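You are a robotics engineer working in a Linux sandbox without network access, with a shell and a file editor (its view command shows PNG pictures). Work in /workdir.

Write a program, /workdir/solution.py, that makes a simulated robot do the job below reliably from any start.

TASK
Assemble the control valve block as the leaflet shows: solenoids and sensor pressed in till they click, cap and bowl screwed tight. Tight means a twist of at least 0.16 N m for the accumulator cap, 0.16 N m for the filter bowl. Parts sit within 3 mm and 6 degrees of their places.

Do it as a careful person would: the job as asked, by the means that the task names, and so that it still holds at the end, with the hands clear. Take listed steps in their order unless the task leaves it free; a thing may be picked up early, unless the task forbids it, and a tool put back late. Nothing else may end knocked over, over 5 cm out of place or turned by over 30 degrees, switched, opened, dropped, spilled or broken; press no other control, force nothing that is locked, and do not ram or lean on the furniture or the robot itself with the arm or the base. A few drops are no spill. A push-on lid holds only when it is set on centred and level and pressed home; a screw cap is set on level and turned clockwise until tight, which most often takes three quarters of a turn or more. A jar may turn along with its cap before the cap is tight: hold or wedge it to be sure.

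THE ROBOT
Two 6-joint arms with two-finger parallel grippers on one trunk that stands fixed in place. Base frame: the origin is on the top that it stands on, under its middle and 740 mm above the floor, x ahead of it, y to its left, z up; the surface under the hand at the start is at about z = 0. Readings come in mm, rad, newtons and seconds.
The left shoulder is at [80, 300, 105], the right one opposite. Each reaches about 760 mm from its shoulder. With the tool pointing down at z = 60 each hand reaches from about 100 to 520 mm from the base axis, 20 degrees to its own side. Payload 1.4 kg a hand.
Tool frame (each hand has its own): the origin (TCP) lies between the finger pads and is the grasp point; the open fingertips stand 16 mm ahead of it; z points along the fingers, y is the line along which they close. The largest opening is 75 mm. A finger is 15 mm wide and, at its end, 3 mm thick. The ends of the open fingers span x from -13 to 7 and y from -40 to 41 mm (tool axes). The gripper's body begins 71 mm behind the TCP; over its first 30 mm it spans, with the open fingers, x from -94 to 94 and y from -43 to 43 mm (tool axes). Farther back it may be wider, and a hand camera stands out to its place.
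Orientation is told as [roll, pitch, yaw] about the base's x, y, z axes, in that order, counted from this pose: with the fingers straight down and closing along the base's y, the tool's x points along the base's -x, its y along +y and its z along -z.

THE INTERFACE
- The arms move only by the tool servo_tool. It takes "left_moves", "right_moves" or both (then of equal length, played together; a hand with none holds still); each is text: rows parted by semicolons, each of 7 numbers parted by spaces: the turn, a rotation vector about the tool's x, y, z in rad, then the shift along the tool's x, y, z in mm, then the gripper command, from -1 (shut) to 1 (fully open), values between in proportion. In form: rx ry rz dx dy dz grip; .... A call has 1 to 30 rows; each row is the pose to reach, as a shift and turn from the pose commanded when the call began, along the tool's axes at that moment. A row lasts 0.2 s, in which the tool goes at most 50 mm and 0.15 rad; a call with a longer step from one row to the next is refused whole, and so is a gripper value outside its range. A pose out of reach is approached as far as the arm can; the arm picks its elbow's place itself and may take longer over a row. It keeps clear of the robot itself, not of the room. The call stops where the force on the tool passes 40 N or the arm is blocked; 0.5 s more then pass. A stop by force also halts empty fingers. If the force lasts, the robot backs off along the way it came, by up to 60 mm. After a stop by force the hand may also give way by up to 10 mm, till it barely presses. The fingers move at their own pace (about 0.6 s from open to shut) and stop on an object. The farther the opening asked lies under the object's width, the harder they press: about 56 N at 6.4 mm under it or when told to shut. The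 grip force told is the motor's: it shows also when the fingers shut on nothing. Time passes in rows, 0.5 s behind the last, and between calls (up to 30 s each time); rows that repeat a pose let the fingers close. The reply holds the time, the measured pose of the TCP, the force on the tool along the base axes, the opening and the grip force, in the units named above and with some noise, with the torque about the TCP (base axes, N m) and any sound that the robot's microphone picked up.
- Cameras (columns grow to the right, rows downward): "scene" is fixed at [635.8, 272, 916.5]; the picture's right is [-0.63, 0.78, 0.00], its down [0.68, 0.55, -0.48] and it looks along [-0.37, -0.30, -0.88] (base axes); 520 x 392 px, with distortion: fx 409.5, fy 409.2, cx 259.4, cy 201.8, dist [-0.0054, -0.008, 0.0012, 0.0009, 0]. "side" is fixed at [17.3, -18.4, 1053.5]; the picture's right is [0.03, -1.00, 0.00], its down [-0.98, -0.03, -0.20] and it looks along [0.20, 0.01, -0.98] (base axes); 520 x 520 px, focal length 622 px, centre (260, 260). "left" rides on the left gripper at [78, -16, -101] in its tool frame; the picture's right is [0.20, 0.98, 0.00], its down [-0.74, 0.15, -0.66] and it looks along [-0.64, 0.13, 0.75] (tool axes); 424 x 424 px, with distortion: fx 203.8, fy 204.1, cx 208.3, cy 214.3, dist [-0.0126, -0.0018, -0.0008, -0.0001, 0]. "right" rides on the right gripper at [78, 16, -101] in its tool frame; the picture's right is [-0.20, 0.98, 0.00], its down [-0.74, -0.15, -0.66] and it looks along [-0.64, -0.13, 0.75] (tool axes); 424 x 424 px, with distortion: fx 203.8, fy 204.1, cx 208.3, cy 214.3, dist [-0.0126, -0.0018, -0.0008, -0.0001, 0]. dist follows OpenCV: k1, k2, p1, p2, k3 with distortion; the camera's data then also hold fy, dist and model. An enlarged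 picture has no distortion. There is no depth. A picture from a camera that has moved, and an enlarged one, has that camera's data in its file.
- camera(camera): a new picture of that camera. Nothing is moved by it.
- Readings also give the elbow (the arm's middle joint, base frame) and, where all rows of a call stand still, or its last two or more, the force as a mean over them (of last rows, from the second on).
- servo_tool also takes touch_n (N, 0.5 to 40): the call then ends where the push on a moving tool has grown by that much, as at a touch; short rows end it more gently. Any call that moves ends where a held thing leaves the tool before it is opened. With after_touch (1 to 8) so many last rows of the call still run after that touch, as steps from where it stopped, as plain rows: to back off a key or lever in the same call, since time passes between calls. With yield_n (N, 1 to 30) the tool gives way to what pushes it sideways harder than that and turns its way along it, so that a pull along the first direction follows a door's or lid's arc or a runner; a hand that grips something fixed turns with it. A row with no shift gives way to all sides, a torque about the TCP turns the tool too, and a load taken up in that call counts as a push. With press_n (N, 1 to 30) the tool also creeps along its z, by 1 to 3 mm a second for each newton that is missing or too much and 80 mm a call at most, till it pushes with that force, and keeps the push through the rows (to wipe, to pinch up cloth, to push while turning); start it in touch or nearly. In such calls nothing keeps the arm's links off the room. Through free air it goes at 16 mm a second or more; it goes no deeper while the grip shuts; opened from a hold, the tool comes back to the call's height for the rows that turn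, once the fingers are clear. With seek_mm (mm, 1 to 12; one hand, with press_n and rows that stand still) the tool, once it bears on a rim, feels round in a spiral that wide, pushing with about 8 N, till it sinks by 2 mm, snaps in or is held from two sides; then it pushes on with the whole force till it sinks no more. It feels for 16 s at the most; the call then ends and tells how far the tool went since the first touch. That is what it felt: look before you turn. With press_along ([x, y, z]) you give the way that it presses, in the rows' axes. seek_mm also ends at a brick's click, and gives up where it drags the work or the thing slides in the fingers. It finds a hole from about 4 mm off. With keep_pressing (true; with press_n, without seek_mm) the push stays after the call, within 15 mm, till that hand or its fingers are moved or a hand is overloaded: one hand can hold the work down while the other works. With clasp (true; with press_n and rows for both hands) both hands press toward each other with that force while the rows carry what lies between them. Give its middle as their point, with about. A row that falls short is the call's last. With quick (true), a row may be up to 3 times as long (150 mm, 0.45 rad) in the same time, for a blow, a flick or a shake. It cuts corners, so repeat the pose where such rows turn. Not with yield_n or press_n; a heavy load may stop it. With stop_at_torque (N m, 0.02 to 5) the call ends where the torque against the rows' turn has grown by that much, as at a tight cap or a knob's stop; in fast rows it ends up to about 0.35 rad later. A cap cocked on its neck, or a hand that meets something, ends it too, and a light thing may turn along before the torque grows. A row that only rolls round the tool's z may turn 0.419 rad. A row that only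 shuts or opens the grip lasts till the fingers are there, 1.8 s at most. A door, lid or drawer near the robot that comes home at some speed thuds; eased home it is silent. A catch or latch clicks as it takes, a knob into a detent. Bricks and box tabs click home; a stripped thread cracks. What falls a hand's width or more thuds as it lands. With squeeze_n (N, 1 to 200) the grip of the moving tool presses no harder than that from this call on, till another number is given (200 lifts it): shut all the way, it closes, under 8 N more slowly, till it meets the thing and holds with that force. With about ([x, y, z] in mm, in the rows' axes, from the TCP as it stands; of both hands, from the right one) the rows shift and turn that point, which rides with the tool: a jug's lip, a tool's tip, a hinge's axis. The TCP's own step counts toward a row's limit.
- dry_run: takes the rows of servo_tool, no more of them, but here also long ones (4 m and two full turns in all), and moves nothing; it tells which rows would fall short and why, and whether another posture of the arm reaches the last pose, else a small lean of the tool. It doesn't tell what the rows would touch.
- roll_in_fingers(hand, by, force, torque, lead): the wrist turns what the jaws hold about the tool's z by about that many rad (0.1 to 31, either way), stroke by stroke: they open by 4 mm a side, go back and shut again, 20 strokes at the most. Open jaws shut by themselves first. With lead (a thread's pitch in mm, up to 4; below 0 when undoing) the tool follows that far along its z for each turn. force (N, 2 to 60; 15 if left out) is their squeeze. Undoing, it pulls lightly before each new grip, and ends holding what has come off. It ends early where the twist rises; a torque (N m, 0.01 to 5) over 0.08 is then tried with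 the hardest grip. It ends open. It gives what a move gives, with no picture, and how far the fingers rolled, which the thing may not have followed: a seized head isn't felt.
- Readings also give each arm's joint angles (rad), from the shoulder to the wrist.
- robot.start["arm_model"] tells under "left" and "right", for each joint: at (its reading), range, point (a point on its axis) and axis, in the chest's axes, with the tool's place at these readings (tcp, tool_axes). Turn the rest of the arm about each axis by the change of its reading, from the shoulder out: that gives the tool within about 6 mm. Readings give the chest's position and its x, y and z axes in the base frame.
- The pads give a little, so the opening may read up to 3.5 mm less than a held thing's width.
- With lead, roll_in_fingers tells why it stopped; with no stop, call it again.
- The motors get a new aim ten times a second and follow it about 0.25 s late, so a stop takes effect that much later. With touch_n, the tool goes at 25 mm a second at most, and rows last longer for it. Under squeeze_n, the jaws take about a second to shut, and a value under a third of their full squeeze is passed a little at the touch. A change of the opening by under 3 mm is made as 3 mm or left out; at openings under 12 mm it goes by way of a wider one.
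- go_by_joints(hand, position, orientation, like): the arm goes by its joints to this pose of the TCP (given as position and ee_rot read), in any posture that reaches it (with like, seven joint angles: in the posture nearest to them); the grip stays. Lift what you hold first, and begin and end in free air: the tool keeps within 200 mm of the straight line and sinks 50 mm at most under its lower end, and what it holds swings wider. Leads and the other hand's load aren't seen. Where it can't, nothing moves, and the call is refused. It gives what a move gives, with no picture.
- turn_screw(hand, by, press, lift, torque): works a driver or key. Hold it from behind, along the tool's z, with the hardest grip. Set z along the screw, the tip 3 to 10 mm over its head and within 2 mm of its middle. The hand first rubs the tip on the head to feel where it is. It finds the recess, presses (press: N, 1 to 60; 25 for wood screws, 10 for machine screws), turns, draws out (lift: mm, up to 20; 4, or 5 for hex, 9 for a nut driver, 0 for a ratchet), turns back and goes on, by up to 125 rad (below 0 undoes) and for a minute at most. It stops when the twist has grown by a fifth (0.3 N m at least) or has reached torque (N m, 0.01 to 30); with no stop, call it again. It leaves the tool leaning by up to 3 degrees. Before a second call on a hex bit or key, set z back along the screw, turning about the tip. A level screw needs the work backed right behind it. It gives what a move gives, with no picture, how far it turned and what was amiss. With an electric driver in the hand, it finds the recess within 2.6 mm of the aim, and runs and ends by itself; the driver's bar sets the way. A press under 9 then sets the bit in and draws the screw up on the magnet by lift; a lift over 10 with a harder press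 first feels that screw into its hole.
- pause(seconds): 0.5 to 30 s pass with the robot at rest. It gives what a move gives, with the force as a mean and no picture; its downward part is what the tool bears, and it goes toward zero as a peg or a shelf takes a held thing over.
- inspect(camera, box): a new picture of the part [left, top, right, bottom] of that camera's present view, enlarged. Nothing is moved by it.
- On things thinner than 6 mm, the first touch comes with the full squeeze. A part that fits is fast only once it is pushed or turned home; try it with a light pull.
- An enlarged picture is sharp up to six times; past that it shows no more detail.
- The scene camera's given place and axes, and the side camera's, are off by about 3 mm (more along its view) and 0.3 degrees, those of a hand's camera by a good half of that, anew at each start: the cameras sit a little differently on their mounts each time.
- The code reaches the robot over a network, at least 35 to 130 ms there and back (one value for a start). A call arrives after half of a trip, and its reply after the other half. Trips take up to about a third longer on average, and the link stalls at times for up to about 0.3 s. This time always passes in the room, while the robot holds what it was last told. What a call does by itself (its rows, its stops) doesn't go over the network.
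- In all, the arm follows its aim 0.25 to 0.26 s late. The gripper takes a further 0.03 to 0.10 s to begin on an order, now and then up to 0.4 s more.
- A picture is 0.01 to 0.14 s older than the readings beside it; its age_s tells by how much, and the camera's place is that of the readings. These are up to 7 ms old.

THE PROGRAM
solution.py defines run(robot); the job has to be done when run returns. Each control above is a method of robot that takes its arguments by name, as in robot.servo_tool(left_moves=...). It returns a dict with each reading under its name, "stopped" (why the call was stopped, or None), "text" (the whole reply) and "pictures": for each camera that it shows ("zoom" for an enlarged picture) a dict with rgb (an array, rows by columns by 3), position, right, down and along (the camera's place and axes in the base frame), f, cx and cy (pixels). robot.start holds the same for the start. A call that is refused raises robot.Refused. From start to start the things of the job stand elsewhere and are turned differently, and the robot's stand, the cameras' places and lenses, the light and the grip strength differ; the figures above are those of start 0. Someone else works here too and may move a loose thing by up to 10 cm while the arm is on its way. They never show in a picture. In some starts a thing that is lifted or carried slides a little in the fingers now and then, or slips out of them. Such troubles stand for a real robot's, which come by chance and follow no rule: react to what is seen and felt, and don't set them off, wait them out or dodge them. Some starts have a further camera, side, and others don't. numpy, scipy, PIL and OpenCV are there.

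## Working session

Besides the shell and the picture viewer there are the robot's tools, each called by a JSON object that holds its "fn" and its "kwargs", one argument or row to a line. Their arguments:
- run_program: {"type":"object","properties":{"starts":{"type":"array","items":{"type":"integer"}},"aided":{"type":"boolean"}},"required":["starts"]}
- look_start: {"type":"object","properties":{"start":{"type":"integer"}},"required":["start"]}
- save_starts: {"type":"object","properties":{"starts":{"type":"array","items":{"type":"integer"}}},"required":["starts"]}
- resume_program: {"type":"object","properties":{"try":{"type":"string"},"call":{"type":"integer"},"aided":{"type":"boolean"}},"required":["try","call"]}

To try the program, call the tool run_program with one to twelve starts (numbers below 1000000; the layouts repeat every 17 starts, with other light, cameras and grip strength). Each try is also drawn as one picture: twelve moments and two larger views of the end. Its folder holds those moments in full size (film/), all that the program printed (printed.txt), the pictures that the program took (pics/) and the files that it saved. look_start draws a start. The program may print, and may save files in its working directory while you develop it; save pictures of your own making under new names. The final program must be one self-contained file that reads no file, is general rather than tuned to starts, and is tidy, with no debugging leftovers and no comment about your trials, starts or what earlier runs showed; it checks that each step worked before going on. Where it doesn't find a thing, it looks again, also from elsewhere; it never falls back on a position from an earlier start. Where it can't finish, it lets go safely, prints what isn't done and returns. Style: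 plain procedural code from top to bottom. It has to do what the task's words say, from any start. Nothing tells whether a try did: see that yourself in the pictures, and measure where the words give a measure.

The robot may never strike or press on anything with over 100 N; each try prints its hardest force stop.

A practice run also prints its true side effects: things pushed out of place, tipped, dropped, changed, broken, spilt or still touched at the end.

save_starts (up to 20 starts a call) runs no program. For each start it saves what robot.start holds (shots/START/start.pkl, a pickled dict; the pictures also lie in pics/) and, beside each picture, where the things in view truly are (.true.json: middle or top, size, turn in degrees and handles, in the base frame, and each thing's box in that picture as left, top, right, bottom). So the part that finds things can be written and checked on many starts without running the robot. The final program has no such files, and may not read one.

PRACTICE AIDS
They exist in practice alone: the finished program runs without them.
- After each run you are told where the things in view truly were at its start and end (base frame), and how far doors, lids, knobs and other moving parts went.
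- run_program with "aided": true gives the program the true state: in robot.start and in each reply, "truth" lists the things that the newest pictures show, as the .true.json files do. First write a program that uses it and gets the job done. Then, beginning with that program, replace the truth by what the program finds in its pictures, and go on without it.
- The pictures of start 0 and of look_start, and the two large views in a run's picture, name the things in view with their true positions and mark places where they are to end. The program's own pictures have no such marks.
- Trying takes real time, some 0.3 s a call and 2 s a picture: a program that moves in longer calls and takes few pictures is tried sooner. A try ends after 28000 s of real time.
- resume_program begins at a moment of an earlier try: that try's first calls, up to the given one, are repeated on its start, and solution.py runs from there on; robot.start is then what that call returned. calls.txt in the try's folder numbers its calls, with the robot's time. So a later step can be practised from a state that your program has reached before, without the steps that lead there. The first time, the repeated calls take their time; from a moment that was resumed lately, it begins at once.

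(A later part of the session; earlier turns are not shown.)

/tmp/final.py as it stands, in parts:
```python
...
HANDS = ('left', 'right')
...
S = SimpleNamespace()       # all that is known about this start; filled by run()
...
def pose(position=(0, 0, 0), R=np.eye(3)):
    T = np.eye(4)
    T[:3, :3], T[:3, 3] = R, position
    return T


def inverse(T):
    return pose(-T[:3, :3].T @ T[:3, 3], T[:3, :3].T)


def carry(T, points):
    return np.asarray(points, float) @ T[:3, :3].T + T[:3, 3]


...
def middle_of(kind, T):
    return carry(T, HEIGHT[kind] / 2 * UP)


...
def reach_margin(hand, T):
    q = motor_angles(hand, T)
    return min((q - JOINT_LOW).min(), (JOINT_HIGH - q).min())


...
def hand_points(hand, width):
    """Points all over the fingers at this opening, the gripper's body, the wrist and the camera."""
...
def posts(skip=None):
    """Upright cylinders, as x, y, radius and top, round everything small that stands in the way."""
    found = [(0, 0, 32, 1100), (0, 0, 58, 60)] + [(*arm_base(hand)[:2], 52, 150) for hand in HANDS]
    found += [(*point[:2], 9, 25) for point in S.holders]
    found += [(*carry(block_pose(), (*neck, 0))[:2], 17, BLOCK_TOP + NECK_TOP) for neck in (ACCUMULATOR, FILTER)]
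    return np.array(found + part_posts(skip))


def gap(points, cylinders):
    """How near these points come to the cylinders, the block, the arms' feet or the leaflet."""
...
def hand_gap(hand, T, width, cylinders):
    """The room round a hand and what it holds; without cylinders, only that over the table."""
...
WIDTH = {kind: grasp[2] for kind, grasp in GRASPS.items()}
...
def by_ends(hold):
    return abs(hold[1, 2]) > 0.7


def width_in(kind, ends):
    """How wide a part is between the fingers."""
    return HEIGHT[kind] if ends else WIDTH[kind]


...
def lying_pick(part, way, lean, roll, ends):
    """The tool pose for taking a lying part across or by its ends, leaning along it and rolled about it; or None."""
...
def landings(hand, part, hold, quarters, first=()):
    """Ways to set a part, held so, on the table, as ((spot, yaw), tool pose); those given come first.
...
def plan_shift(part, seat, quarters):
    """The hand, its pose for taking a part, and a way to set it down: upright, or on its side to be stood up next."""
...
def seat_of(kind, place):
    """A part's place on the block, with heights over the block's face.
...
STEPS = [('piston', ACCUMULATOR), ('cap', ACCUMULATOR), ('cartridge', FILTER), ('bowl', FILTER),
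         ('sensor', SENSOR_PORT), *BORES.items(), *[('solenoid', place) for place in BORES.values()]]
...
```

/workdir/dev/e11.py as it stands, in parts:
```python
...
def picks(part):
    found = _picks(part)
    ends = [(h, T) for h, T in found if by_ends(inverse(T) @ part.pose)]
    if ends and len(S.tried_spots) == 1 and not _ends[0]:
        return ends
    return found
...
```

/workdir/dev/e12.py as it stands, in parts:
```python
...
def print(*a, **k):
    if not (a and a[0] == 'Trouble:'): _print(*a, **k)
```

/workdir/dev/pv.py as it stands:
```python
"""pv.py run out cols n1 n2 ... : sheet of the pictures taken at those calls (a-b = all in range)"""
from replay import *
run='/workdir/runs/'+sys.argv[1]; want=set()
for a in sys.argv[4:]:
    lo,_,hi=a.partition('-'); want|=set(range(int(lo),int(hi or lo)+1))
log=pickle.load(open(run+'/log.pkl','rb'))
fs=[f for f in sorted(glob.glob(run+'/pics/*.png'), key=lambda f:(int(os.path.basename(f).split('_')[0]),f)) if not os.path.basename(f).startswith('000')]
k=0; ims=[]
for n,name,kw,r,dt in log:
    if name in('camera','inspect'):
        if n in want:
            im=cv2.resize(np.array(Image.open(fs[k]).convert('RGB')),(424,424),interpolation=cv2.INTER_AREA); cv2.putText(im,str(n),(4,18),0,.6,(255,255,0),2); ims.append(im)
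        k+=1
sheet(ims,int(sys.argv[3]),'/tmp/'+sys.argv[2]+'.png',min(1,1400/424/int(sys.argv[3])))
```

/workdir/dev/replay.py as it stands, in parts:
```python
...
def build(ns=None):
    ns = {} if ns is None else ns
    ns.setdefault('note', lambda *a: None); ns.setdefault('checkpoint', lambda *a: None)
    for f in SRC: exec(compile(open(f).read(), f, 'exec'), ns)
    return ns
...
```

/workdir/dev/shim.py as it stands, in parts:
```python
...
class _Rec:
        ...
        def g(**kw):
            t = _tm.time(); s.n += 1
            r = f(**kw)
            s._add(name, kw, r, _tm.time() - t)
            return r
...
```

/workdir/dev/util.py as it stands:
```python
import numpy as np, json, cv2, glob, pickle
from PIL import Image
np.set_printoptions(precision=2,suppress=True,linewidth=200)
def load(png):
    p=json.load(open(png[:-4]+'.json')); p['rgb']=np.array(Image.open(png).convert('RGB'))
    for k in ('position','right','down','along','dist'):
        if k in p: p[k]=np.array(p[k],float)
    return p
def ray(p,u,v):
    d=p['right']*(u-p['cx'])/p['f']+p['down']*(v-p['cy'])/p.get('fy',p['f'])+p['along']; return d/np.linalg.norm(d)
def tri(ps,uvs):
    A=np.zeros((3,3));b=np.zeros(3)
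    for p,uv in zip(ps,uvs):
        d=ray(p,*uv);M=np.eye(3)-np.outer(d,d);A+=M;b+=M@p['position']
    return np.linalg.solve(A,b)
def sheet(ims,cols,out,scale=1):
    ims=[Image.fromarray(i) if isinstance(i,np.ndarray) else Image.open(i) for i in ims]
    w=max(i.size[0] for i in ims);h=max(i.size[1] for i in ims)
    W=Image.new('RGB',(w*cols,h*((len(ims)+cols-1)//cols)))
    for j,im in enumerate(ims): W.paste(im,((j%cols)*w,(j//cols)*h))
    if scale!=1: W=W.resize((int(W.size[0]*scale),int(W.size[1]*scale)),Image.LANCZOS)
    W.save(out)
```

```bash
cd /workdir; f() { awk -v a=$2 -v b=$3 '$1>=a && $1<=b' runs/$1/notes.txt | grep -v "settle\|shift \|lower" | cut -c1-150; }; f 036_start1 109 238; echo; f 036_start10 315 347; echo; f 036_start12 123 152
```

```text
109 DROP cap from about [269.56 229.19 120.94]
110 TROUBLE the cap slipped out of the fingers 
120 search cap [284.57 197.78 107.41] 135 4
120    candidate cap merit 0.20 [214.   267.89  14.  ] [0. 0. 1.]
123 measure cap moved [ 2.92  0.81 -0.41] at [218.42 265.7   13.59] [-0.  0.  1.] share 0.45 87
123    other [218.78 266.15  13.14] [-0.05 -0.04  1.  ] share 0.48 94
123    stray? cap [214.   264.89   0.  ] 0.30
124 measure cap moved [ 3.87  1.03 -0.66] at [217.87 265.92  13.34] [ 0. -0.  1.] share 0.36 69
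124    other [217.91 265.84  14.46] [-0.05 -0.04  1.  ] share 0.46 91
124    candidate cap merit 0.13 [214.   258.89  19.5 ] [-0.92 -0.38  0.  ]
127 measure cap moved [ 1.89  0.96 -0.41] at [211.39 267.35  19.09] [-0.97 -0.23 -0.  ] share 0.26 49
127    other [213.63 267.36  15.59] [-0.9  -0.36  0.24] share 0.34 63
127    stray? cap [217.   264.89   0.  ] 0.29
128 measure cap moved [ 0.12  0.11 -0.25] at [217.12 265.    13.75] [0. 0. 1.] share 0.40 76
128    other [217.39 265.56  15.12] [-0.08 -0.08  0.99] share 0.52 102
128    candidate cap merit 0.10 [211.   273.89  19.5 ] [1. 0. 0.]
131 measure cap moved [-0.82  0.44  0.95] at [211.68 266.84  20.45] [ 1.    0.03 -0.  ] share 0.42 65
131    other [212.73 266.34  17.5 ] [-1.    0.06  0.06] share 0.38 70
131    stray? cap [214.   264.89   0.  ] 0.28
132 measure cap moved [-2.5   1.24 -0.1 ] at [211.5  266.13  13.9 ] [ 0. -0.  1.] share 0.31 63
132    other [219.82 263.93   7.86] [-0.18 -0.11  0.98] share 0.40 82
132    candidate cap merit 0.10 [220.   261.89  19.5 ] [-0.2  -0.98  0.  ]
135 measure cap moved [ 2.06  2.69 -1.12] at [217.56 267.58  18.38] [-0.37 -0.93 -0.  ] share 0.46 74
135    other [225.48 265.53   6.59] [-0.38 -0.93 -0.03] share 0.45 73
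135    stray? cap [214.   264.75   0.  ] 0.31
136 measure cap moved [ 3.04  0.43 -0.21] at [217.04 265.18  13.79] [0. 0. 1.] share 0.31 58
136    other [214.61 265.68  17.23] [-0.11  0.19  0.97] share 0.41 81
155 search cap [284.57 197.78 107.41] 240 9
155    candidate cap merit 0.13 [205.   -26.26  14.  ] [0. 0. 1.]
158 measure cap moved [-0.22  3.09 -0.25] at [213.78 -29.17  13.75] [ 0. -0.  1.] share 0.17 32
158    other [213.67 -35.07  20.  ] [-0.04 -0.15  0.99] share 0.19 39
158    candidate cap merit 0.12 [217.   270.74  19.5 ] [-0.56  0.83  0.  ]
162 measure cap moved [ 0.42  0.37 -1.38] at [215.92 269.61  18.12] [-0.46  0.89  0.  ] share 0.40 65
162    other [216.56 269.31  18.34] [-0.51  0.8   0.31] share 0.44 73
162    stray? cap [214.   264.72   0.  ] 0.29
163 measure cap moved [ 3.64  0.86 -0.12] at [217.64 265.58  13.88] [0. 0. 1.] share 0.45 86
163    other [217.69 265.6   14.37] [-0.04 -0.02  1.  ] share 0.44 86
163    candidate cap merit 0.11 [316.    78.74  31.5 ] [-0. -1.  0.]
166 measure cap moved [ 0.03  2.93 -0.15] at [311.53  78.67  31.35] [-0.02 -1.   -0.  ] share 0.46 79
166    other [310.64  76.79  34.  ] [-0.  1.  0.] share 0.49 86
166    candidate cap merit 0.10 [208.   -41.26  14.  ] [0. 0. 1.]
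170 measure cap moved [1.73 2.62 0.55] at [206.73 -31.14  14.55] [-0.  0.  1.] share 0.17 29
170    other [207.58 -32.22   9.23] [-0.39  0.05  0.92] share 0.22 35
207 search cap [284.57 197.78 107.41] 2000 18
207    candidate cap merit 0.16 [ 280.  -179.4   31.5] [-0. -1.  0.]
211 measure cap moved [-0.75 -3.22  0.82] at [ 268.75 -181.12   32.32] [ 0.03 -1.   -0.  ] share 0.42 74
211    other [ 268.89 -180.54   31.18] [ 0.07 -1.   -0.02] share 0.41 73
211    candidate cap merit 0.14 [ 319.  -179.4   31.5] [-0. -1.  0.]
214 measure cap moved [ 0.56  3.   -0.77] at [ 316.56 -180.9    30.73] [ 0.11 -0.99  0.  ] share 0.40 72
214    other [ 316.46 -183.     30.81] [ 0.04 -0.99 -0.16] share 0.49 86
214    candidate cap merit 0.14 [ 298.  -179.4   31.5] [-0. -1.  0.]
217 measure cap moved [-0.08 -0.44  0.03] at [ 294.92 -185.84   31.53] [-0.04 -1.   -0.  ] share 0.38 67
217    other [ 297.62 -183.87   26.61] [ 0.   -0.94 -0.33] share 0.57 83
217    like cap 0.21 0.19
219 ===== cap right [-0.17  0.15  2.36  0.77  0.88  1.35] [0, (array([145.  , 108.61,   0.  ]), np.float64(-1.2000000000000004))]
222 measure cap moved [0.37 2.83 2.18] at [ 299.49 -181.04   28.79] [ 0.12 -0.94 -0.33] share 0.29 46
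222    other [ 299.58 -181.98   30.09] [-0.   -0.98 -0.18] share 0.40 57
222 TROUBLE the cap is not where it was 
234 search cap [ 297.62 -183.87   26.61] 135 5
234    candidate cap merit 0.14 [ 295.   -176.54   31.5 ] [0. 1. 0.]
237 measure cap moved [-0.01  0.31 -0.68] at [ 288.99 -183.73   30.82] [-0.09  1.    0.  ] share 0.31 55
237    other [ 295.52 -179.46   19.5 ] [-0.    0.98  0.19] share 0.57 100
237    like cap 0.20 0.15
237 TROUBLE the cap cannot be reached 

315 DROP bowl from about [ 335.5  -159.71  164.05]
316 TROUBLE the bowl slipped out of the fingers 
321 seat bowl [ 0.53 -0.11 11.06] [0.17 0.08] share 0.05 10
334 search bowl [ 343.02 -158.59  146.01] 135 6
334    candidate bowl merit 0.23 [316.   -33.26  34.5 ] [-0. -1.  0.]
338 measure bowl moved [-0.21 -0.04 -0.02] at [315.79 -33.3   34.48] [ 0.19 -0.98 -0.  ] share 0.03 3
338    other [321.4  -27.4   22.99] [ 0.   -0.99  0.15] share 0.05 4
338    candidate bowl merit 0.21 [289.   -33.26  34.5 ] [-0. -1.  0.]
341 measure bowl moved [ 0.16 -2.58  0.53] at [289.16 -35.84  35.03] [-0.08 -1.    0.  ] share 0.09 8
341    other [282.6  -40.66  45.3 ] [-0.05 -1.   -0.03] share 0.12 18
341    candidate bowl merit 0.21 [331.   -36.26  34.5 ] [-0. -1.  0.]
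344 measure bowl moved [-0.32 -3.11 -0.16] at [330.68 -39.36  34.34] [ 0.19 -0.98 -0.  ] share 0.02 1
344    other [327.11 -42.35  39.47] [ 0.18 -0.98 -0.01] share 0.03 2
344    candidate bowl merit 0.21 [ 349.   -264.26   34.5 ] [0. 1. 0.]
347 measure bowl moved [0.79 2.09 0.05] at [ 337.79 -262.17   34.55] [ 0.01  1.   -0.  ] share 0.45 43
347    other [ 347.11 -262.92   21.06] [ 0.    1.   -0.07] share 0.69 84
347    like bowl 0.33 0.04
347 TROUBLE the bowl cannot be reached 

123 DROP cap from about [322.84 -48.23 134.8 ]
124 TROUBLE the cap slipped out of the fingers 
129 seat cap [-0.3   0.27  6.1 ] [-0.3  -0.07] share 0.07 11
142 search cap [325.78 -69.72 107.59] 135 6
142    candidate cap merit 0.16 [277.   -22.62  31.5 ] [-0. -1.  0.]
145 measure cap moved [ 1.57  2.15 -0.68] at [269.57 -17.47  30.82] [-0.16 -0.99  0.  ] share 0.15 26
145    other [263.53 -14.91  44.54] [ 0.02 -0.98 -0.19] share 0.18 28
145    candidate cap merit 0.15 [292.   -19.62  31.5 ] [-0. -1.  0.]
148 measure cap moved [ 1.02  1.95 -0.14] at [284.02 -14.66  31.36] [-0.1 -1.  -0. ] share 0.15 26
148    other [279.49 -11.6   38.77] [ 0.   -0.92  0.39] share 0.41 73
148    candidate cap merit 0.13 [ 238.   -181.62   31.5 ] [1. 0. 0.]
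152 measure cap moved [-1.32  0.16 -0.09] at [ 235.18 -191.96   31.41] [ 0.98 -0.22  0.  ] share 0.16 17
152    other [ 237.77 -186.87   19.05] [0.92 0.   0.39] share 0.56 36
152    like cap 0.15 0.09
152 TROUBLE the cap cannot be reached 
```

```bash
cd /workdir/dev; python3 pv.py 036_start1 a 4 122 123 216 217; python3 pv.py 036_start10 b 4 346 347 930 931;  python3 pv.py 036_start12 c 4 151 152 141 139; python3 - <<'E'
from PIL import Image
ims=[Image.open('/tmp/%s.png'%n) for n in 'abc']
o=Image.new('RGB',(max(i.width for i in ims),sum(i.height for i in ims))); y=0
for i in ims: o.paste(i,(0,y)); y+=i.height
o.save('/tmp/d.png')
E
cat replay.py | head -60
```

```text
import sys, os, time
from util import *
SRC=sorted(glob.glob('/workdir/src/[a-y]_*.py'))
def build(ns=None):
    ns = {} if ns is None else ns
    ns.setdefault('note', lambda *a: None); ns.setdefault('checkpoint', lambda *a: None)
    for f in SRC: exec(compile(open(f).read(), f, 'exec'), ns)
    return ns
def events(run):
    """yields (n,name,kw,reply with pictures)"""
    log=pickle.load(open(run+'/log.pkl','rb'))
    fs=sorted(glob.glob(run+'/pics/*.png'), key=lambda f:(int(os.path.basename(f).split('_')[0]),f))
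    first={os.path.basename(f)[4:-4]:f for f in fs if os.path.basename(f).startswith('000')}
    rest=[f for f in fs if not os.path.basename(f).startswith('000')]
    k=0
    for n,name,kw,r,dt in log:
        r=dict(r); r['pictures']={}
        for c,p in r['cams'].items():
            p=dict(p)
            if name=='start': f=first.get(c)
            else: f=rest[k]; k+=1
            if f is None: continue
            p['rgb']=np.array(Image.open(f).convert('RGB')); p['file']=f
            r['pictures'][c]=p
        yield n,name,kw,r
class Dummy:
    def __init__(s,start): s.start=start
def survey_views(ns,run):
    S=ns['S']; views=[]
    for n,name,kw,r in events(run):
        if name=='start':
            ns['begin'](Dummy(r)); truth=r.get('truth')
            views+=[S.arms[h].view for h in ('left','right')]
            for v,h in zip(views,('left','right')): v.file=r['pictures'][h]['file']
        elif name in('camera','inspect'):
            h=kw['camera']
            if h in S.arms:
                p=list(r['pictures'].values())[0]
                v=ns['make_view'](h,p); v.file=p['file']; v.truth=r.get('truth'); views.append(v)
        elif 'left_position' in r: ns['take_readings'](r)
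    return views,truth
def draw(ns,v,pts,col=(255,0,255),im=None,scale=2):
    if im is None: im=cv2.resize(np.clip(v.rgb,0,255).astype(np.uint8),None,fx=scale,fy=scale,interpolation=cv2.INTER_CUBIC)
    for u in (ns['project'](v,pts)+.5)*scale-.5:
        if np.all(np.abs(u)<5000): cv2.circle(im,(int(u[0]*16),int(u[1]*16)),12,col,-1,cv2.LINE_AA,4)
    return im
KIND={'accumulator piston':'piston','accumulator cap':'cap','filter cartridge':'cartridge','filter bowl':'bowl','pressure sensor':'sensor','shift solenoid':'solenoid',
 'green valve spool':'green','red valve spool':'red','blue valve spool':'blue','yellow valve spool':'yellow'}
def true_parts(ns,truth):
    out=[]
    for t in truth:
        if t['name'] in KIND:
            k=KIND[t['name']]; c=np.array(t['centre'],float)
            out.append((k,np.r_[c[:2],4. if k in('red','yellow') else 0.]))
    return out
def calibrate(ns,views):
    S=ns['S']; res=[ns['search_rings'](v,np.arange(200,380,5.),np.arange(-220,320,5.),np.arange(-.1,.11,.1)) for v in views]
    order=np.argsort([-r[1] for r in res]); S.estimate[:2]=res[order[0]][0][:2,3]
    for i in order: views[i].sighted=ns['sight_block'](views[i]) is not None
    for v in views:
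```

View /tmp/d.png

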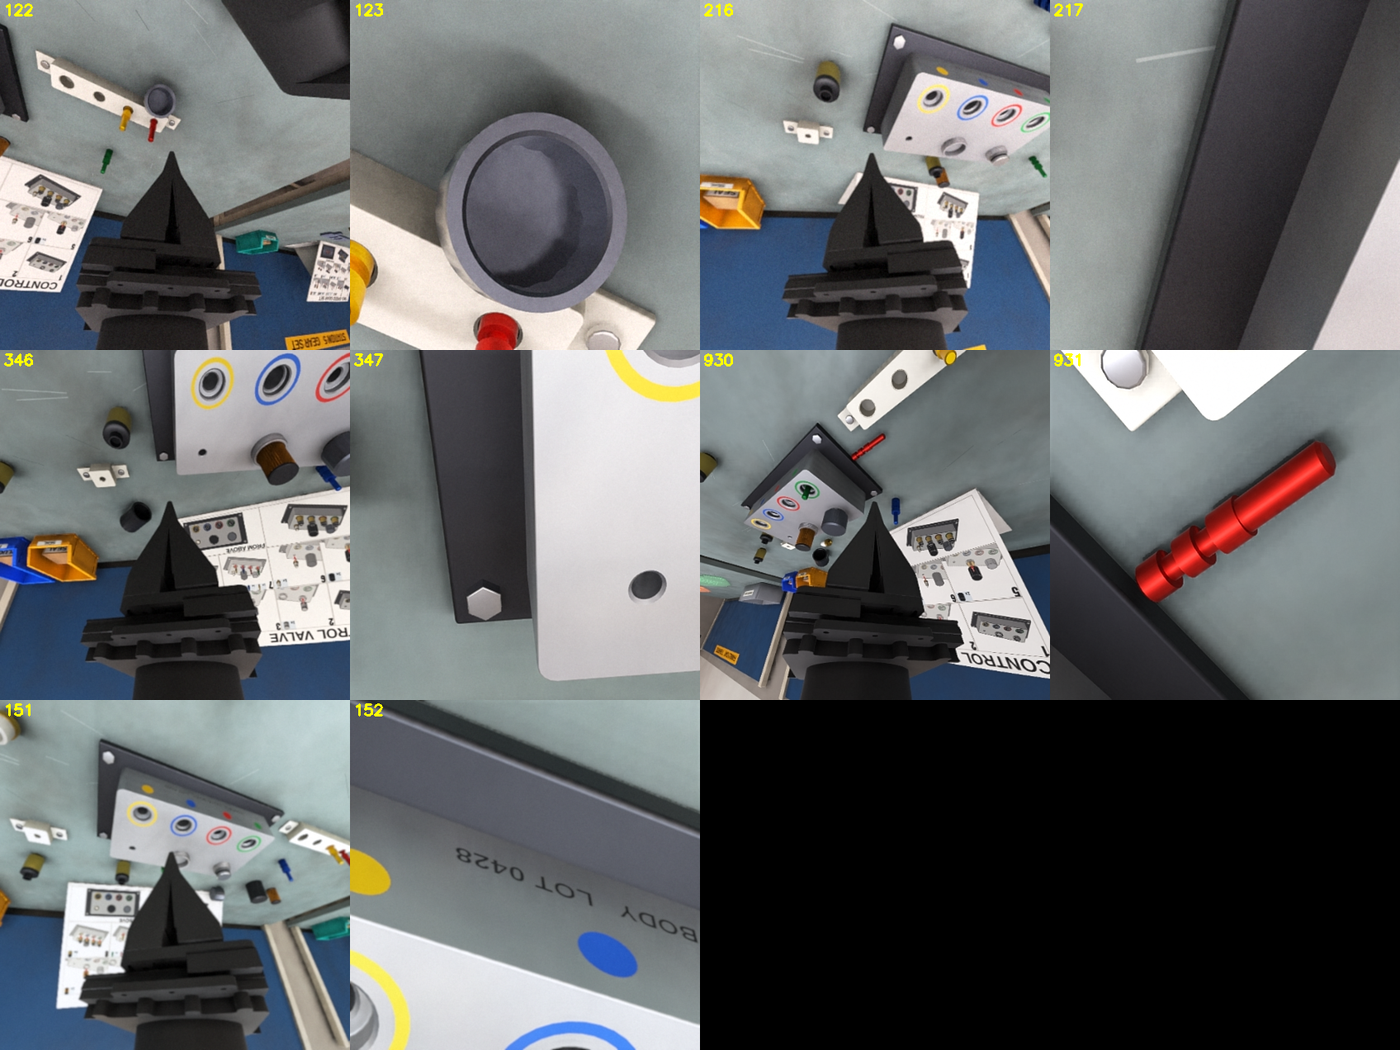

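```bash
cd /workdir; f() { awk -v a=$2 -v b=$3 '$1>=a && $1<=b' runs/$1/notes.txt | grep -v "settle\|shift \|lower" | cut -c1-150; }; f 036_start3 910 945;  echo; f 036_start13 666 674; echo; f 036_start12 203 330 | grep "search\|candid" | head -20; cd dev; python3 pv.py 036_start3 a 4 116 117 924 925 1336 1337 1398 1399; python3 pv.py 036_start13 b 4 671 672;  python3 pv.py 036_start12 c 2 205-215; python3 - <<'E'
from PIL import Image
ims=[Image.open('/tmp/%s.png'%n) for n in 'ab']
o=Image.new('RGB',(max(i.width for i in ims),sum(i.height for i in ims))); y=0
for i in ims: o.paste(i,(0,y)); y+=i.height
o.save('/tmp/d.png')
E
```

```text
910 DROP red from about [257.46 470.75  97.07]
911 TROUBLE the red slipped out of the fingers 
921 search red [262.21 474.23  82.43] 135 4
921    candidate red merit 0.15 [259.  428.5  28. ] [0. 0. 1.]
924 measure red moved [-1.24  1.4  -0.17] at [266.76 434.4   27.83] [-0.  0.  1.] share 0.95 60
924    like red 0.13 0.09
926 ===== red left [-0.67 -0.09  2.18  1.    1.2  -1.44] []
931 width 6.4
933 hold change [-1.55 -1.04 -2.38] [ 0.03 -0.09 -0.01] share 0.52 84 w 6.4
936 hold change [ 0.16 -0.21 -0.45] [-0.1  -0.    0.04] share 0.50 80 w 6.4
936 regard [-0.1  -0.18  0.08  0.01 -0.07 -0.05]
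939 hold change [-0.13 -0.28 -0.44] [-0.36  0.16  0.14] share 0.52 82 w 6.4
939 regard [ 0.13 -0.18  0.14 -0.02 -0.07  0.01]

666 DROP green from about [268.1   23.29 140.35]
667 TROUBLE the green slipped out of the fingers 
672 seat green [0.19 0.05 0.26] [ 0.28 -0.01] share 0.48 35

219 search cartridge [428.42  16.32 106.  ] 135 6
219    candidate cartridge merit 0.17 [457.   108.96  22.5 ] [0. 0. 1.]
222    candidate cartridge merit 0.13 [472.    96.96  14.  ] [-0.56  0.83  0.  ]
226    candidate cartridge merit 0.11 [307.   -23.04  34.5 ] [0. 0. 1.]
229    candidate cartridge merit 0.10 [481.    90.96  22.5 ] [0. 0. 1.]
251 search cartridge [428.42  16.32 106.  ] 240 9
251    candidate cartridge merit 0.14 [ 250.   -170.28   78.5 ] [0. 0. 1.]
254    candidate cartridge merit 0.10 [244.   159.72  22.5 ] [0. 0. 1.]
258    candidate cartridge merit 0.08 [241.   195.72  22.5 ] [0. 0. 1.]
261    candidate cartridge merit 0.08 [244.   111.72  22.5 ] [0. 0. 1.]
300 search cartridge [428.42  16.32 106.  ] 2000 17
300    candidate cartridge merit 0.12 [ 337.   -272.08   34.5 ] [0. 0. 1.]
303    candidate cartridge merit 0.12 [ 235.   -272.08   34.5 ] [0. 0. 1.]
306    candidate cartridge merit 0.09 [  70.   -383.08   22.5 ] [0. 0. 1.]
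306    candidate cartridge merit 0.08 [ 574.   -542.08   22.5 ] [0. 0. 1.]
310    candidate cartridge merit 0.08 [ 250.   -236.08   78.5 ] [0. 0. 1.]
313    candidate cartridge merit 0.08 [ 352.   -275.08   34.5 ] [0. 0. 1.]
316    candidate cartridge merit 0.07 [ 301.   -272.08   34.5 ] [0. 0. 1.]
320    candidate cartridge merit 0.07 [487.    90.92  14.  ] [-0.56  0.83  0.  ]
```

View /tmp/d.png

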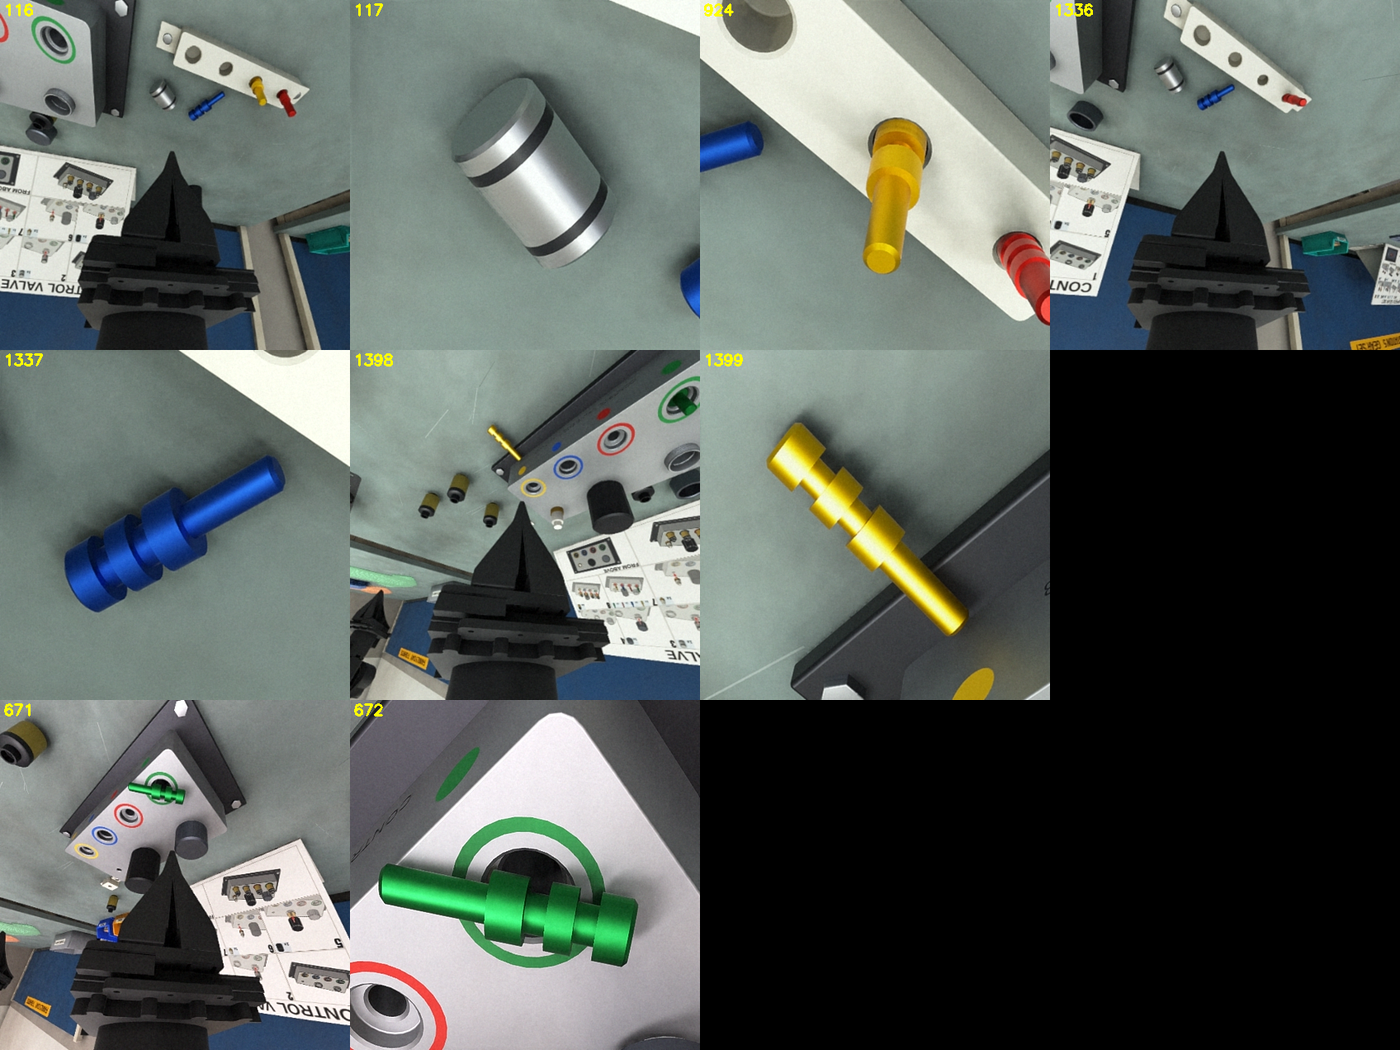

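View /tmp/c.png

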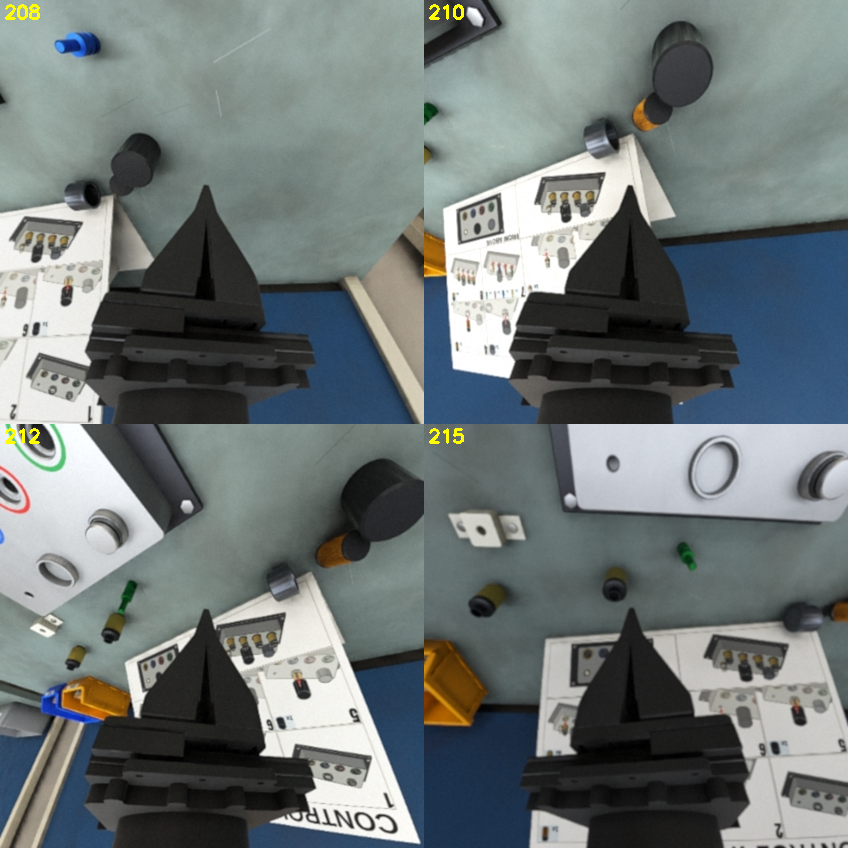

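```bash
cd /workdir/dev; ls ../runs/036_start3/state* | tr '\n' ' ' | sed 's/..\/runs\/036_start3\/state_//g'; cat > t40.py <<'E'
"""t40 run state kind : why can a part not be planned"""
from replay import *
np.set_printoptions(precision=2,suppress=True,linewidth=200)
ns=build(); g=globals(); g.update({k:v for k,v in ns.items() if not k.startswith('__')})
def load(run,n):
    vars(S).clear(); vars(S).update(pickle.load(open('/workdir/runs/%s/state_%s.pkl'%(run,n),'rb'))); S.shunned=[]
if __name__=='__main__':
    load(sys.argv[1],sys.argv[2]); kind=sys.argv[3]
    part=[p for p in S.parts if p.kind==kind][0]; seat=[seat_of(k,p) for k,p in STEPS if k==kind][0]; seat.part=part
    print(middle_of(kind,part.pose),part.pose[:3,2],'holders',len(S.holders), 'near',S.holders[np.linalg.norm(S.holders-middle_of(kind,part.pose),axis=1)<45].round().tolist())
    t=time.time(); P=picks(part); print(len(P),'picks',time.time()-t)
    for hand,T in P[:12]:
        hold=inverse(T)@part.pose
        print(hand,T[:3,2],'ends',by_ends(hold),'gap %.1f'%hand_gap(hand,T,width_in(kind,by_ends(hold))+14,posts(skip=part)),[len(list(islice(landings(hand,part,hold,q),50))) for q in (0,1)])
    for q in (0,1):
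        t=time.time(); r=plan_shift(part,seat,q); print(q,r and r[0],time.time()-t)
E
python3 t40.py 036_start3 117 piston; python3 t40.py 036_start3 1337 blue; python3 t40.py 036_start3 1399 yellow; python3 t40.py 036_start10 931 red
```

```text
0.pkl 1020.pkl 1032.pkl 1129.pkl 1131.pkl 117.pkl 119.pkl 122.pkl 1222.pkl 1224.pkl 124.pkl 127.pkl 129.pkl 1318.pkl 1320.pkl 133.pkl 1337.pkl 1339.pkl 1342.pkl 1344.pkl 1347.pkl 1349.pkl 135.pkl 1352.pkl 1354.pkl 1357.pkl 1359.pkl 1377.pkl 1379.pkl 1399.pkl 1401.pkl 1404.pkl 1406.pkl 1409.pkl 1411.pkl 1414.pkl 1416.pkl 1461.pkl 1478.pkl 1480.pkl 1501.pkl 1503.pkl 153.pkl 155.pkl 1565.pkl 1613.pkl 1661.pkl 314.pkl 328.pkl 436.pkl 448.pkl 46.pkl 466.pkl 468.pkl 623.pkl 636.pkl 65.pkl 652.pkl 654.pkl 67.pkl 695.pkl 738.pkl 757.pkl 759.pkl 818.pkl 838.pkl 840.pkl 895.pkl 911.pkl 913.pkl [324.13 337.79  12.27] [0.58 0.81 0.01] holders 137 near [[286.0, 352.0, 14.0], [286.0, 358.0, 14.0]]
0 picks 0.3616151809692383
0 None 0.35814356803894043
1 None 0.3548092842102051
[317.98 400.04   8.1 ] [-0.89  0.45 -0.  ] holders 137 near [[274.0, 406.0, 14.0], [280.0, 382.0, 14.0], [280.0, 388.0, 14.0], [280.0, 394.0, 14.0], [280.0, 400.0, 14.0], [280.0, 406.0, 14.0], [280.0, 412.0, 14.0], [280.0, 418.0, 14.0], [286.0, 370.0, 14.0], [286.0, 376.0, 14.0], [286.0, 382.0, 14.0], [286.0, 388.0, 14.0], [286.0, 394.0, 14.0], [286.0, 400.0, 14.0], [286.0, 406.0, 14.0], [286.0, 412.0, 14.0], [286.0, 418.0, 14.0], [286.0, 424.0, 14.0]]
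0 picks 0.42656397819519043
0 None 0.4194045066833496
1 None 0.4248969554901123
[226.51  61.17  11.02] [0.98 0.09 0.2 ] holders 137 near []
0 picks 0.28700923919677734
0 None 0.28582334518432617
1 None 0.29744482040405273
[304.95  18.85   5.26] [ 0.  1. -0.] holders 102 near [[280.0, 53.0, 14.0], [286.0, 53.0, 14.0]]
0 picks 0.17737317085266113
0 None 0.16635823249816895
1 None 0.16736578941345215
```

```bash
cd /workdir; python3 - <<'E'
import re,glob,collections,numpy as np
d=collections.defaultdict(list)
for f in sorted(glob.glob('runs/0[23]*/notes.txt')):
    for l in open(f):
        m=re.match(r'(\d+) seat (\w+) .* share ([\d.]+) (\d+)',l)
        if m: d[m[2]].append((float(m[3]),int(m[4]),f[5:-10],m[1]))
for k,v in d.items():
    v.sort(); print(k,len(v),'median',v[len(v)//2][:2],v[:7])
E
f() { awk -v a=$2 -v b=$3 '$1>=a && $1<=b' runs/$1/notes.txt | grep -v "settle\|lower" | cut -c1-150; }; f 036_start12 219 230
```

```text
piston 51 median (0.94, 141) [(0.19, 30, '036_start10', '71'), (0.83, 125, '023_start39', '85'), (0.84, 133, '029_start62', '97'), (0.85, 127, '036_start15', '109'), (0.88, 130, '036_start10', '157'), (0.88, 135, '036_start12', '105'), (0.89, 131, '029_start54', '87')]
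cap 305 median (0.95, 149) [(0.07, 11, '036_start12', '129'), (0.07, 11, '036_start13', '118'), (0.09, 15, '036_start3', '471'), (0.11, 18, '036_start3', '158'), (0.82, 110, '035_start83', '138'), (0.82, 131, '023_start57', '246'), (0.83, 128, '035_start83', '234')]
cartridge 51 median (0.91, 102) [(0.16, 28, '036_start13', '193'), (0.28, 50, '029_start61', '294'), (0.31, 53, '029_start61', '289'), (0.85, 144, '035_start83', '303'), (0.85, 145, '029_start54', '274'), (0.85, 145, '035_start81', '279'), (0.86, 145, '020_start30', '275')]
bowl 295 median (0.95, 182) [(0.05, 10, '036_start10', '321'), (0.74, 141, '029_start62', '446'), (0.75, 153, '035_start80', '416'), (0.75, 173, '036_start12', '771'), (0.8, 162, '035_start82', '370'), (0.81, 155, '029_start52', '418'), (0.81, 161, '020_start30', '316')]
sensor 46 median (0.93, 185) [(0.85, 160, '036_start12', '838'), (0.86, 170, '020_start30', '475'), (0.87, 174, '029_start53', '496'), (0.89, 173, '035_start81', '483'), (0.9, 178, '029_start64', '512'), (0.9, 179, '035_start83', '511'), (0.91, 181, '026_start57', '95')]
green 50 median (0.93, 63) [(0.22, 16, '036_start3', '843'), (0.23, 17, '036_start12', '859'), (0.48, 35, '036_start13', '672'), (0.89, 59, '036_start15', '335'), (0.89, 65, '023_start46', '586'), (0.89, 65, '035_start77', '526'), (0.89, 65, '035_start80', '574')]
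red 48 median (0.94, 64) [(0.23, 17, '036_start1', '882'), (0.24, 18, '036_start10', '913'), (0.88, 61, '036_start2', '444'), (0.9, 60, '035_start83', '594'), (0.9, 62, '035_start77', '566'), (0.91, 60, '036_start15', '466'), (0.91, 61, '023_start39', '562')]
blue 48 median (0.95, 62) [(0.25, 19, '036_start10', '973'), (0.88, 61, '036_start10', '1081'), (0.9, 61, '029_start66', '609'), (0.91, 61, '029_start52', '605'), (0.93, 63, '035_start82', '614'), (0.93, 64, '023_start46', '675'), (0.93, 64, '023_start48', '631')]
yellow 49 median (0.96, 64) [(0.27, 20, '036_start3', '1382'), (0.35, 6, '036_start10', '1185'), (0.9, 60, '029_start54', '646'), (0.9, 60, '035_start75', '662'), (0.9, 60, '035_start82', '655'), (0.9, 61, '035_start77', '650'), (0.9, 61, '036_start15', '551')]
solenoid 202 median (0.91, 193) [(0.09, 21, '036_start15', '730'), (0.11, 27, '036_start2', '842'), (0.12, 28, '036_start1', '1256'), (0.15, 37, '036_start5', '707'), (0.26, 61, '036_start13', '1006'), (0.82, 153, '020_start19', '730'), (0.83, 173, '035_start81', '742')]
219 search cartridge [428.42  16.32 106.  ] 135 6
219    candidate cartridge merit 0.17 [457.   108.96  22.5 ] [0. 0. 1.]
221 shift cartridge merit 0.03 [ 0. -0.  0.]
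222 measure cartridge moved [-0.    0.79 -0.1 ] at [457.   109.75  22.4 ] [-0.  0.  1.] share 0.30 44
222    other [456.49 108.29  23.07] [-0.19  0.    0.98] share 0.30 45
222    candidate cartridge merit 0.13 [472.    96.96  14.  ] [-0.56  0.83  0.  ]
225 shift cartridge merit 0.15 [1.5 3.  0. ]
226 measure cartridge moved [-1.65  3.2   1.31] at [471.85 103.16  15.31] [-0.39  0.92  0.  ] share 0.37 78
226    other [474.68 105.61  10.6 ] [-0.39  0.92  0.01] share 0.38 82
226    candidate cartridge merit 0.11 [307.   -23.04  34.5 ] [0. 0. 1.]
228 shift cartridge merit 0.04 [-0.  0.  0.]
229 measure cartridge moved [ 0.07  0.35 -0.99] at [307.07 -22.69  33.51] [-0.  0.  1.] share 0.14 36
229    other [307.14 -22.32  33.79] [ 0.19 -0.05  0.98] share 0.14 32
229    candidate cartridge merit 0.10 [481.    90.96  22.5 ] [0. 0. 1.]
```

```bash
cd /workdir/dev; cat > t41.py <<'E'
from t40 import *
load(sys.argv[1],sys.argv[2]); kind=sys.argv[3]
part=[p for p in S.parts if p.kind==kind][0]; axis=part.pose[:3,2]; cyl=posts(skip=part)
for hand in HANDS:
  for sgn in (1,-1):
    for lean in (0.7,0.37,0,-0.4):
        T=lying_pick(part,axis*sgn,lean,0,False)
        if T is None: print(hand,sgn,lean,'None'); continue
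        w=WIDTH[kind]+14; pts=carry(T,hand_points(hand,round(w)))
        d=np.maximum(np.linalg.norm(pts[:,None,:2]-cyl[:,:2],axis=2)-cyl[:,2],pts[:,2:]-cyl[:,3]); i,j=np.unravel_index(d.argmin(),d.shape)
        print(hand,sgn,lean,'reach %.2f'%reach_margin(hand,T),'gap %.1f'%hand_gap(hand,T,w,cyl),'table %.1f'%hand_gap(hand,T,w,None),'post %.1f'%d.min(),cyl[j],hand_points(hand,round(w))[i],'fixed %.1f'%gap(pts,cyl[:1]))
E
python3 t41.py 036_start3 117 piston | head -8; python3 t41.py 036_start3 1337 blue | head -8;  python3 t41.py 036_start10 931 red
```

```text
left 1 0.7 reach 0.44 gap -23.2 table 14.7 post 2.4 [286.   352.22   9.    25.  ] [ -0.57  28.2  -10.  ] fixed -23.2
left 1 0.37 reach 0.65 gap -1.8 table 16.2 post -1.8 [328.   365.22   8.    56.  ] [-30.83  19.   -10.  ] fixed 10.2
left 1 0 reach 0.58 gap -1.9 table 18.3 post -1.9 [328.   365.22   8.    56.  ] [-18.47  19.   -19.  ] fixed 30.0
left 1 -0.4 reach 0.26 gap -1.9 table 16.0 post -1.9 [328.   365.22   8.    56.  ] [ -1.19  19.   -29.  ] fixed 30.0
left -1 0.7 reach -0.74 gap -1.9 table 14.7 post -1.9 [328.   365.22   8.    56.  ] [ -1.49 -19.   -19.  ] fixed 30.0
left -1 0.37 reach -0.54 gap -1.7 table 16.2 post -1.7 [328.   365.22   8.    56.  ] [  7. -19. -19.] fixed 24.4
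left -1 0 reach -0.31 gap 4.7 table 18.3 post 4.7 [286.   352.22   9.    25.  ] [-14.27 -25.68  -2.  ] fixed 6.3
left -1 -0.4 reach -0.07 gap -23.2 table 16.0 post 2.5 [286.   352.22   9.    25.  ] [ -8.13 -28.2  -10.  ] fixed -23.2
left 1 0.7 reach -0.55 gap -3.3 table 14.4 post -3.3 [286.   394.22   9.    25.  ] [-9.55 15.02 11.  ] fixed 30.0
left 1 0.37 reach -0.33 gap -5.6 table 14.2 post -5.6 [286.   400.22   9.    25.  ] [-9.55 15.02 11.  ] fixed 30.0
left 1 0 reach -0.08 gap -7.8 table 14.2 post -7.8 [280.   400.22   9.    25.  ] [-15.    16.25   5.  ] fixed 30.0
left 1 -0.4 reach 0.18 gap -8.0 table 14.2 post -8.0 [286.   400.22   9.    25.  ] [-9.55 15.02 11.  ] fixed 30.0
left -1 0.7 reach 0.47 gap -7.3 table 14.4 post -7.3 [280.   400.22   9.    25.  ] [  7.   -17.68  -2.  ] fixed 30.0
left -1 0.37 reach 0.64 gap -5.9 table 14.2 post -5.9 [286.   400.22   9.    25.  ] [  7. -11.  -2.] fixed 30.0
left -1 0 reach 0.60 gap -4.8 table 14.2 post -4.8 [286.   394.22   9.    25.  ] [  7.   -17.68  -2.  ] fixed 30.0
left -1 -0.4 reach 0.30 gap -3.2 table 14.2 post -3.2 [286.   400.22   9.    25.  ] [  7. -14.  16.] fixed 30.0
left 1 0.7 None
left 1 0.37 reach -0.46 gap -15.1 table 14.3 post -15.1 [343.29 -76.19  19.5   91.42] [ 85.8 -37.  -87. ] fixed 8.4
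left 1 0 reach -0.30 gap -5.9 table 14.3 post -5.9 [286.    53.11   9.    25.  ] [-15.    16.25   5.  ] fixed 30.0
left 1 -0.4 reach -0.16 gap -6.6 table 14.3 post -6.6 [286.    77.11   9.    25.  ] [-30.83  20.2  -10.  ] fixed 30.0
left -1 0.7 None
left -1 0.37 reach 0.79 gap -3.4 table 14.3 post -3.4 [286.    53.11   9.    25.  ] [  7.   -17.68  -2.  ] fixed 28.0
left -1 0 reach 0.43 gap -1.8 table 14.3 post -1.8 [343.29 -76.19  19.5   91.42] [-94.  44. -62.] fixed 2.3
left -1 -0.4 reach -0.02 gap -24.9 table 14.3 post -18.7 [343.29 -76.19  19.5   91.42] [-92.  38. -52.] fixed -24.9
right 1 0.7 None
right 1 0.37 reach 0.80 gap -2.5 table 14.3 post -2.5 [286.    53.11   9.    25.  ] [-15.    16.25   5.  ] fixed 8.4
right 1 0 reach 0.32 gap -5.9 table 14.3 post -5.9 [286.    53.11   9.    25.  ] [-15.    16.25   5.  ] fixed 30.0
right 1 -0.4 reach -0.42 gap -6.6 table 14.3 post -6.6 [286.    77.11   9.    25.  ] [-30.83  20.2  -10.  ] fixed 30.0
right -1 0.7 None
right -1 0.37 reach -0.60 gap -3.4 table 14.3 post -3.4 [286.    53.11   9.    25.  ] [  7.   -17.68  -2.  ] fixed 28.0
right -1 0 reach -0.47 gap -1.8 table 14.3 post -1.8 [343.29 -76.19  19.5   91.42] [-94.  44. -62.] fixed 2.3
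right -1 -0.4 reach -0.38 gap -24.9 table 14.3 post -18.7 [343.29 -76.19  19.5   91.42] [-92.  38. -52.] fixed -24.9
```

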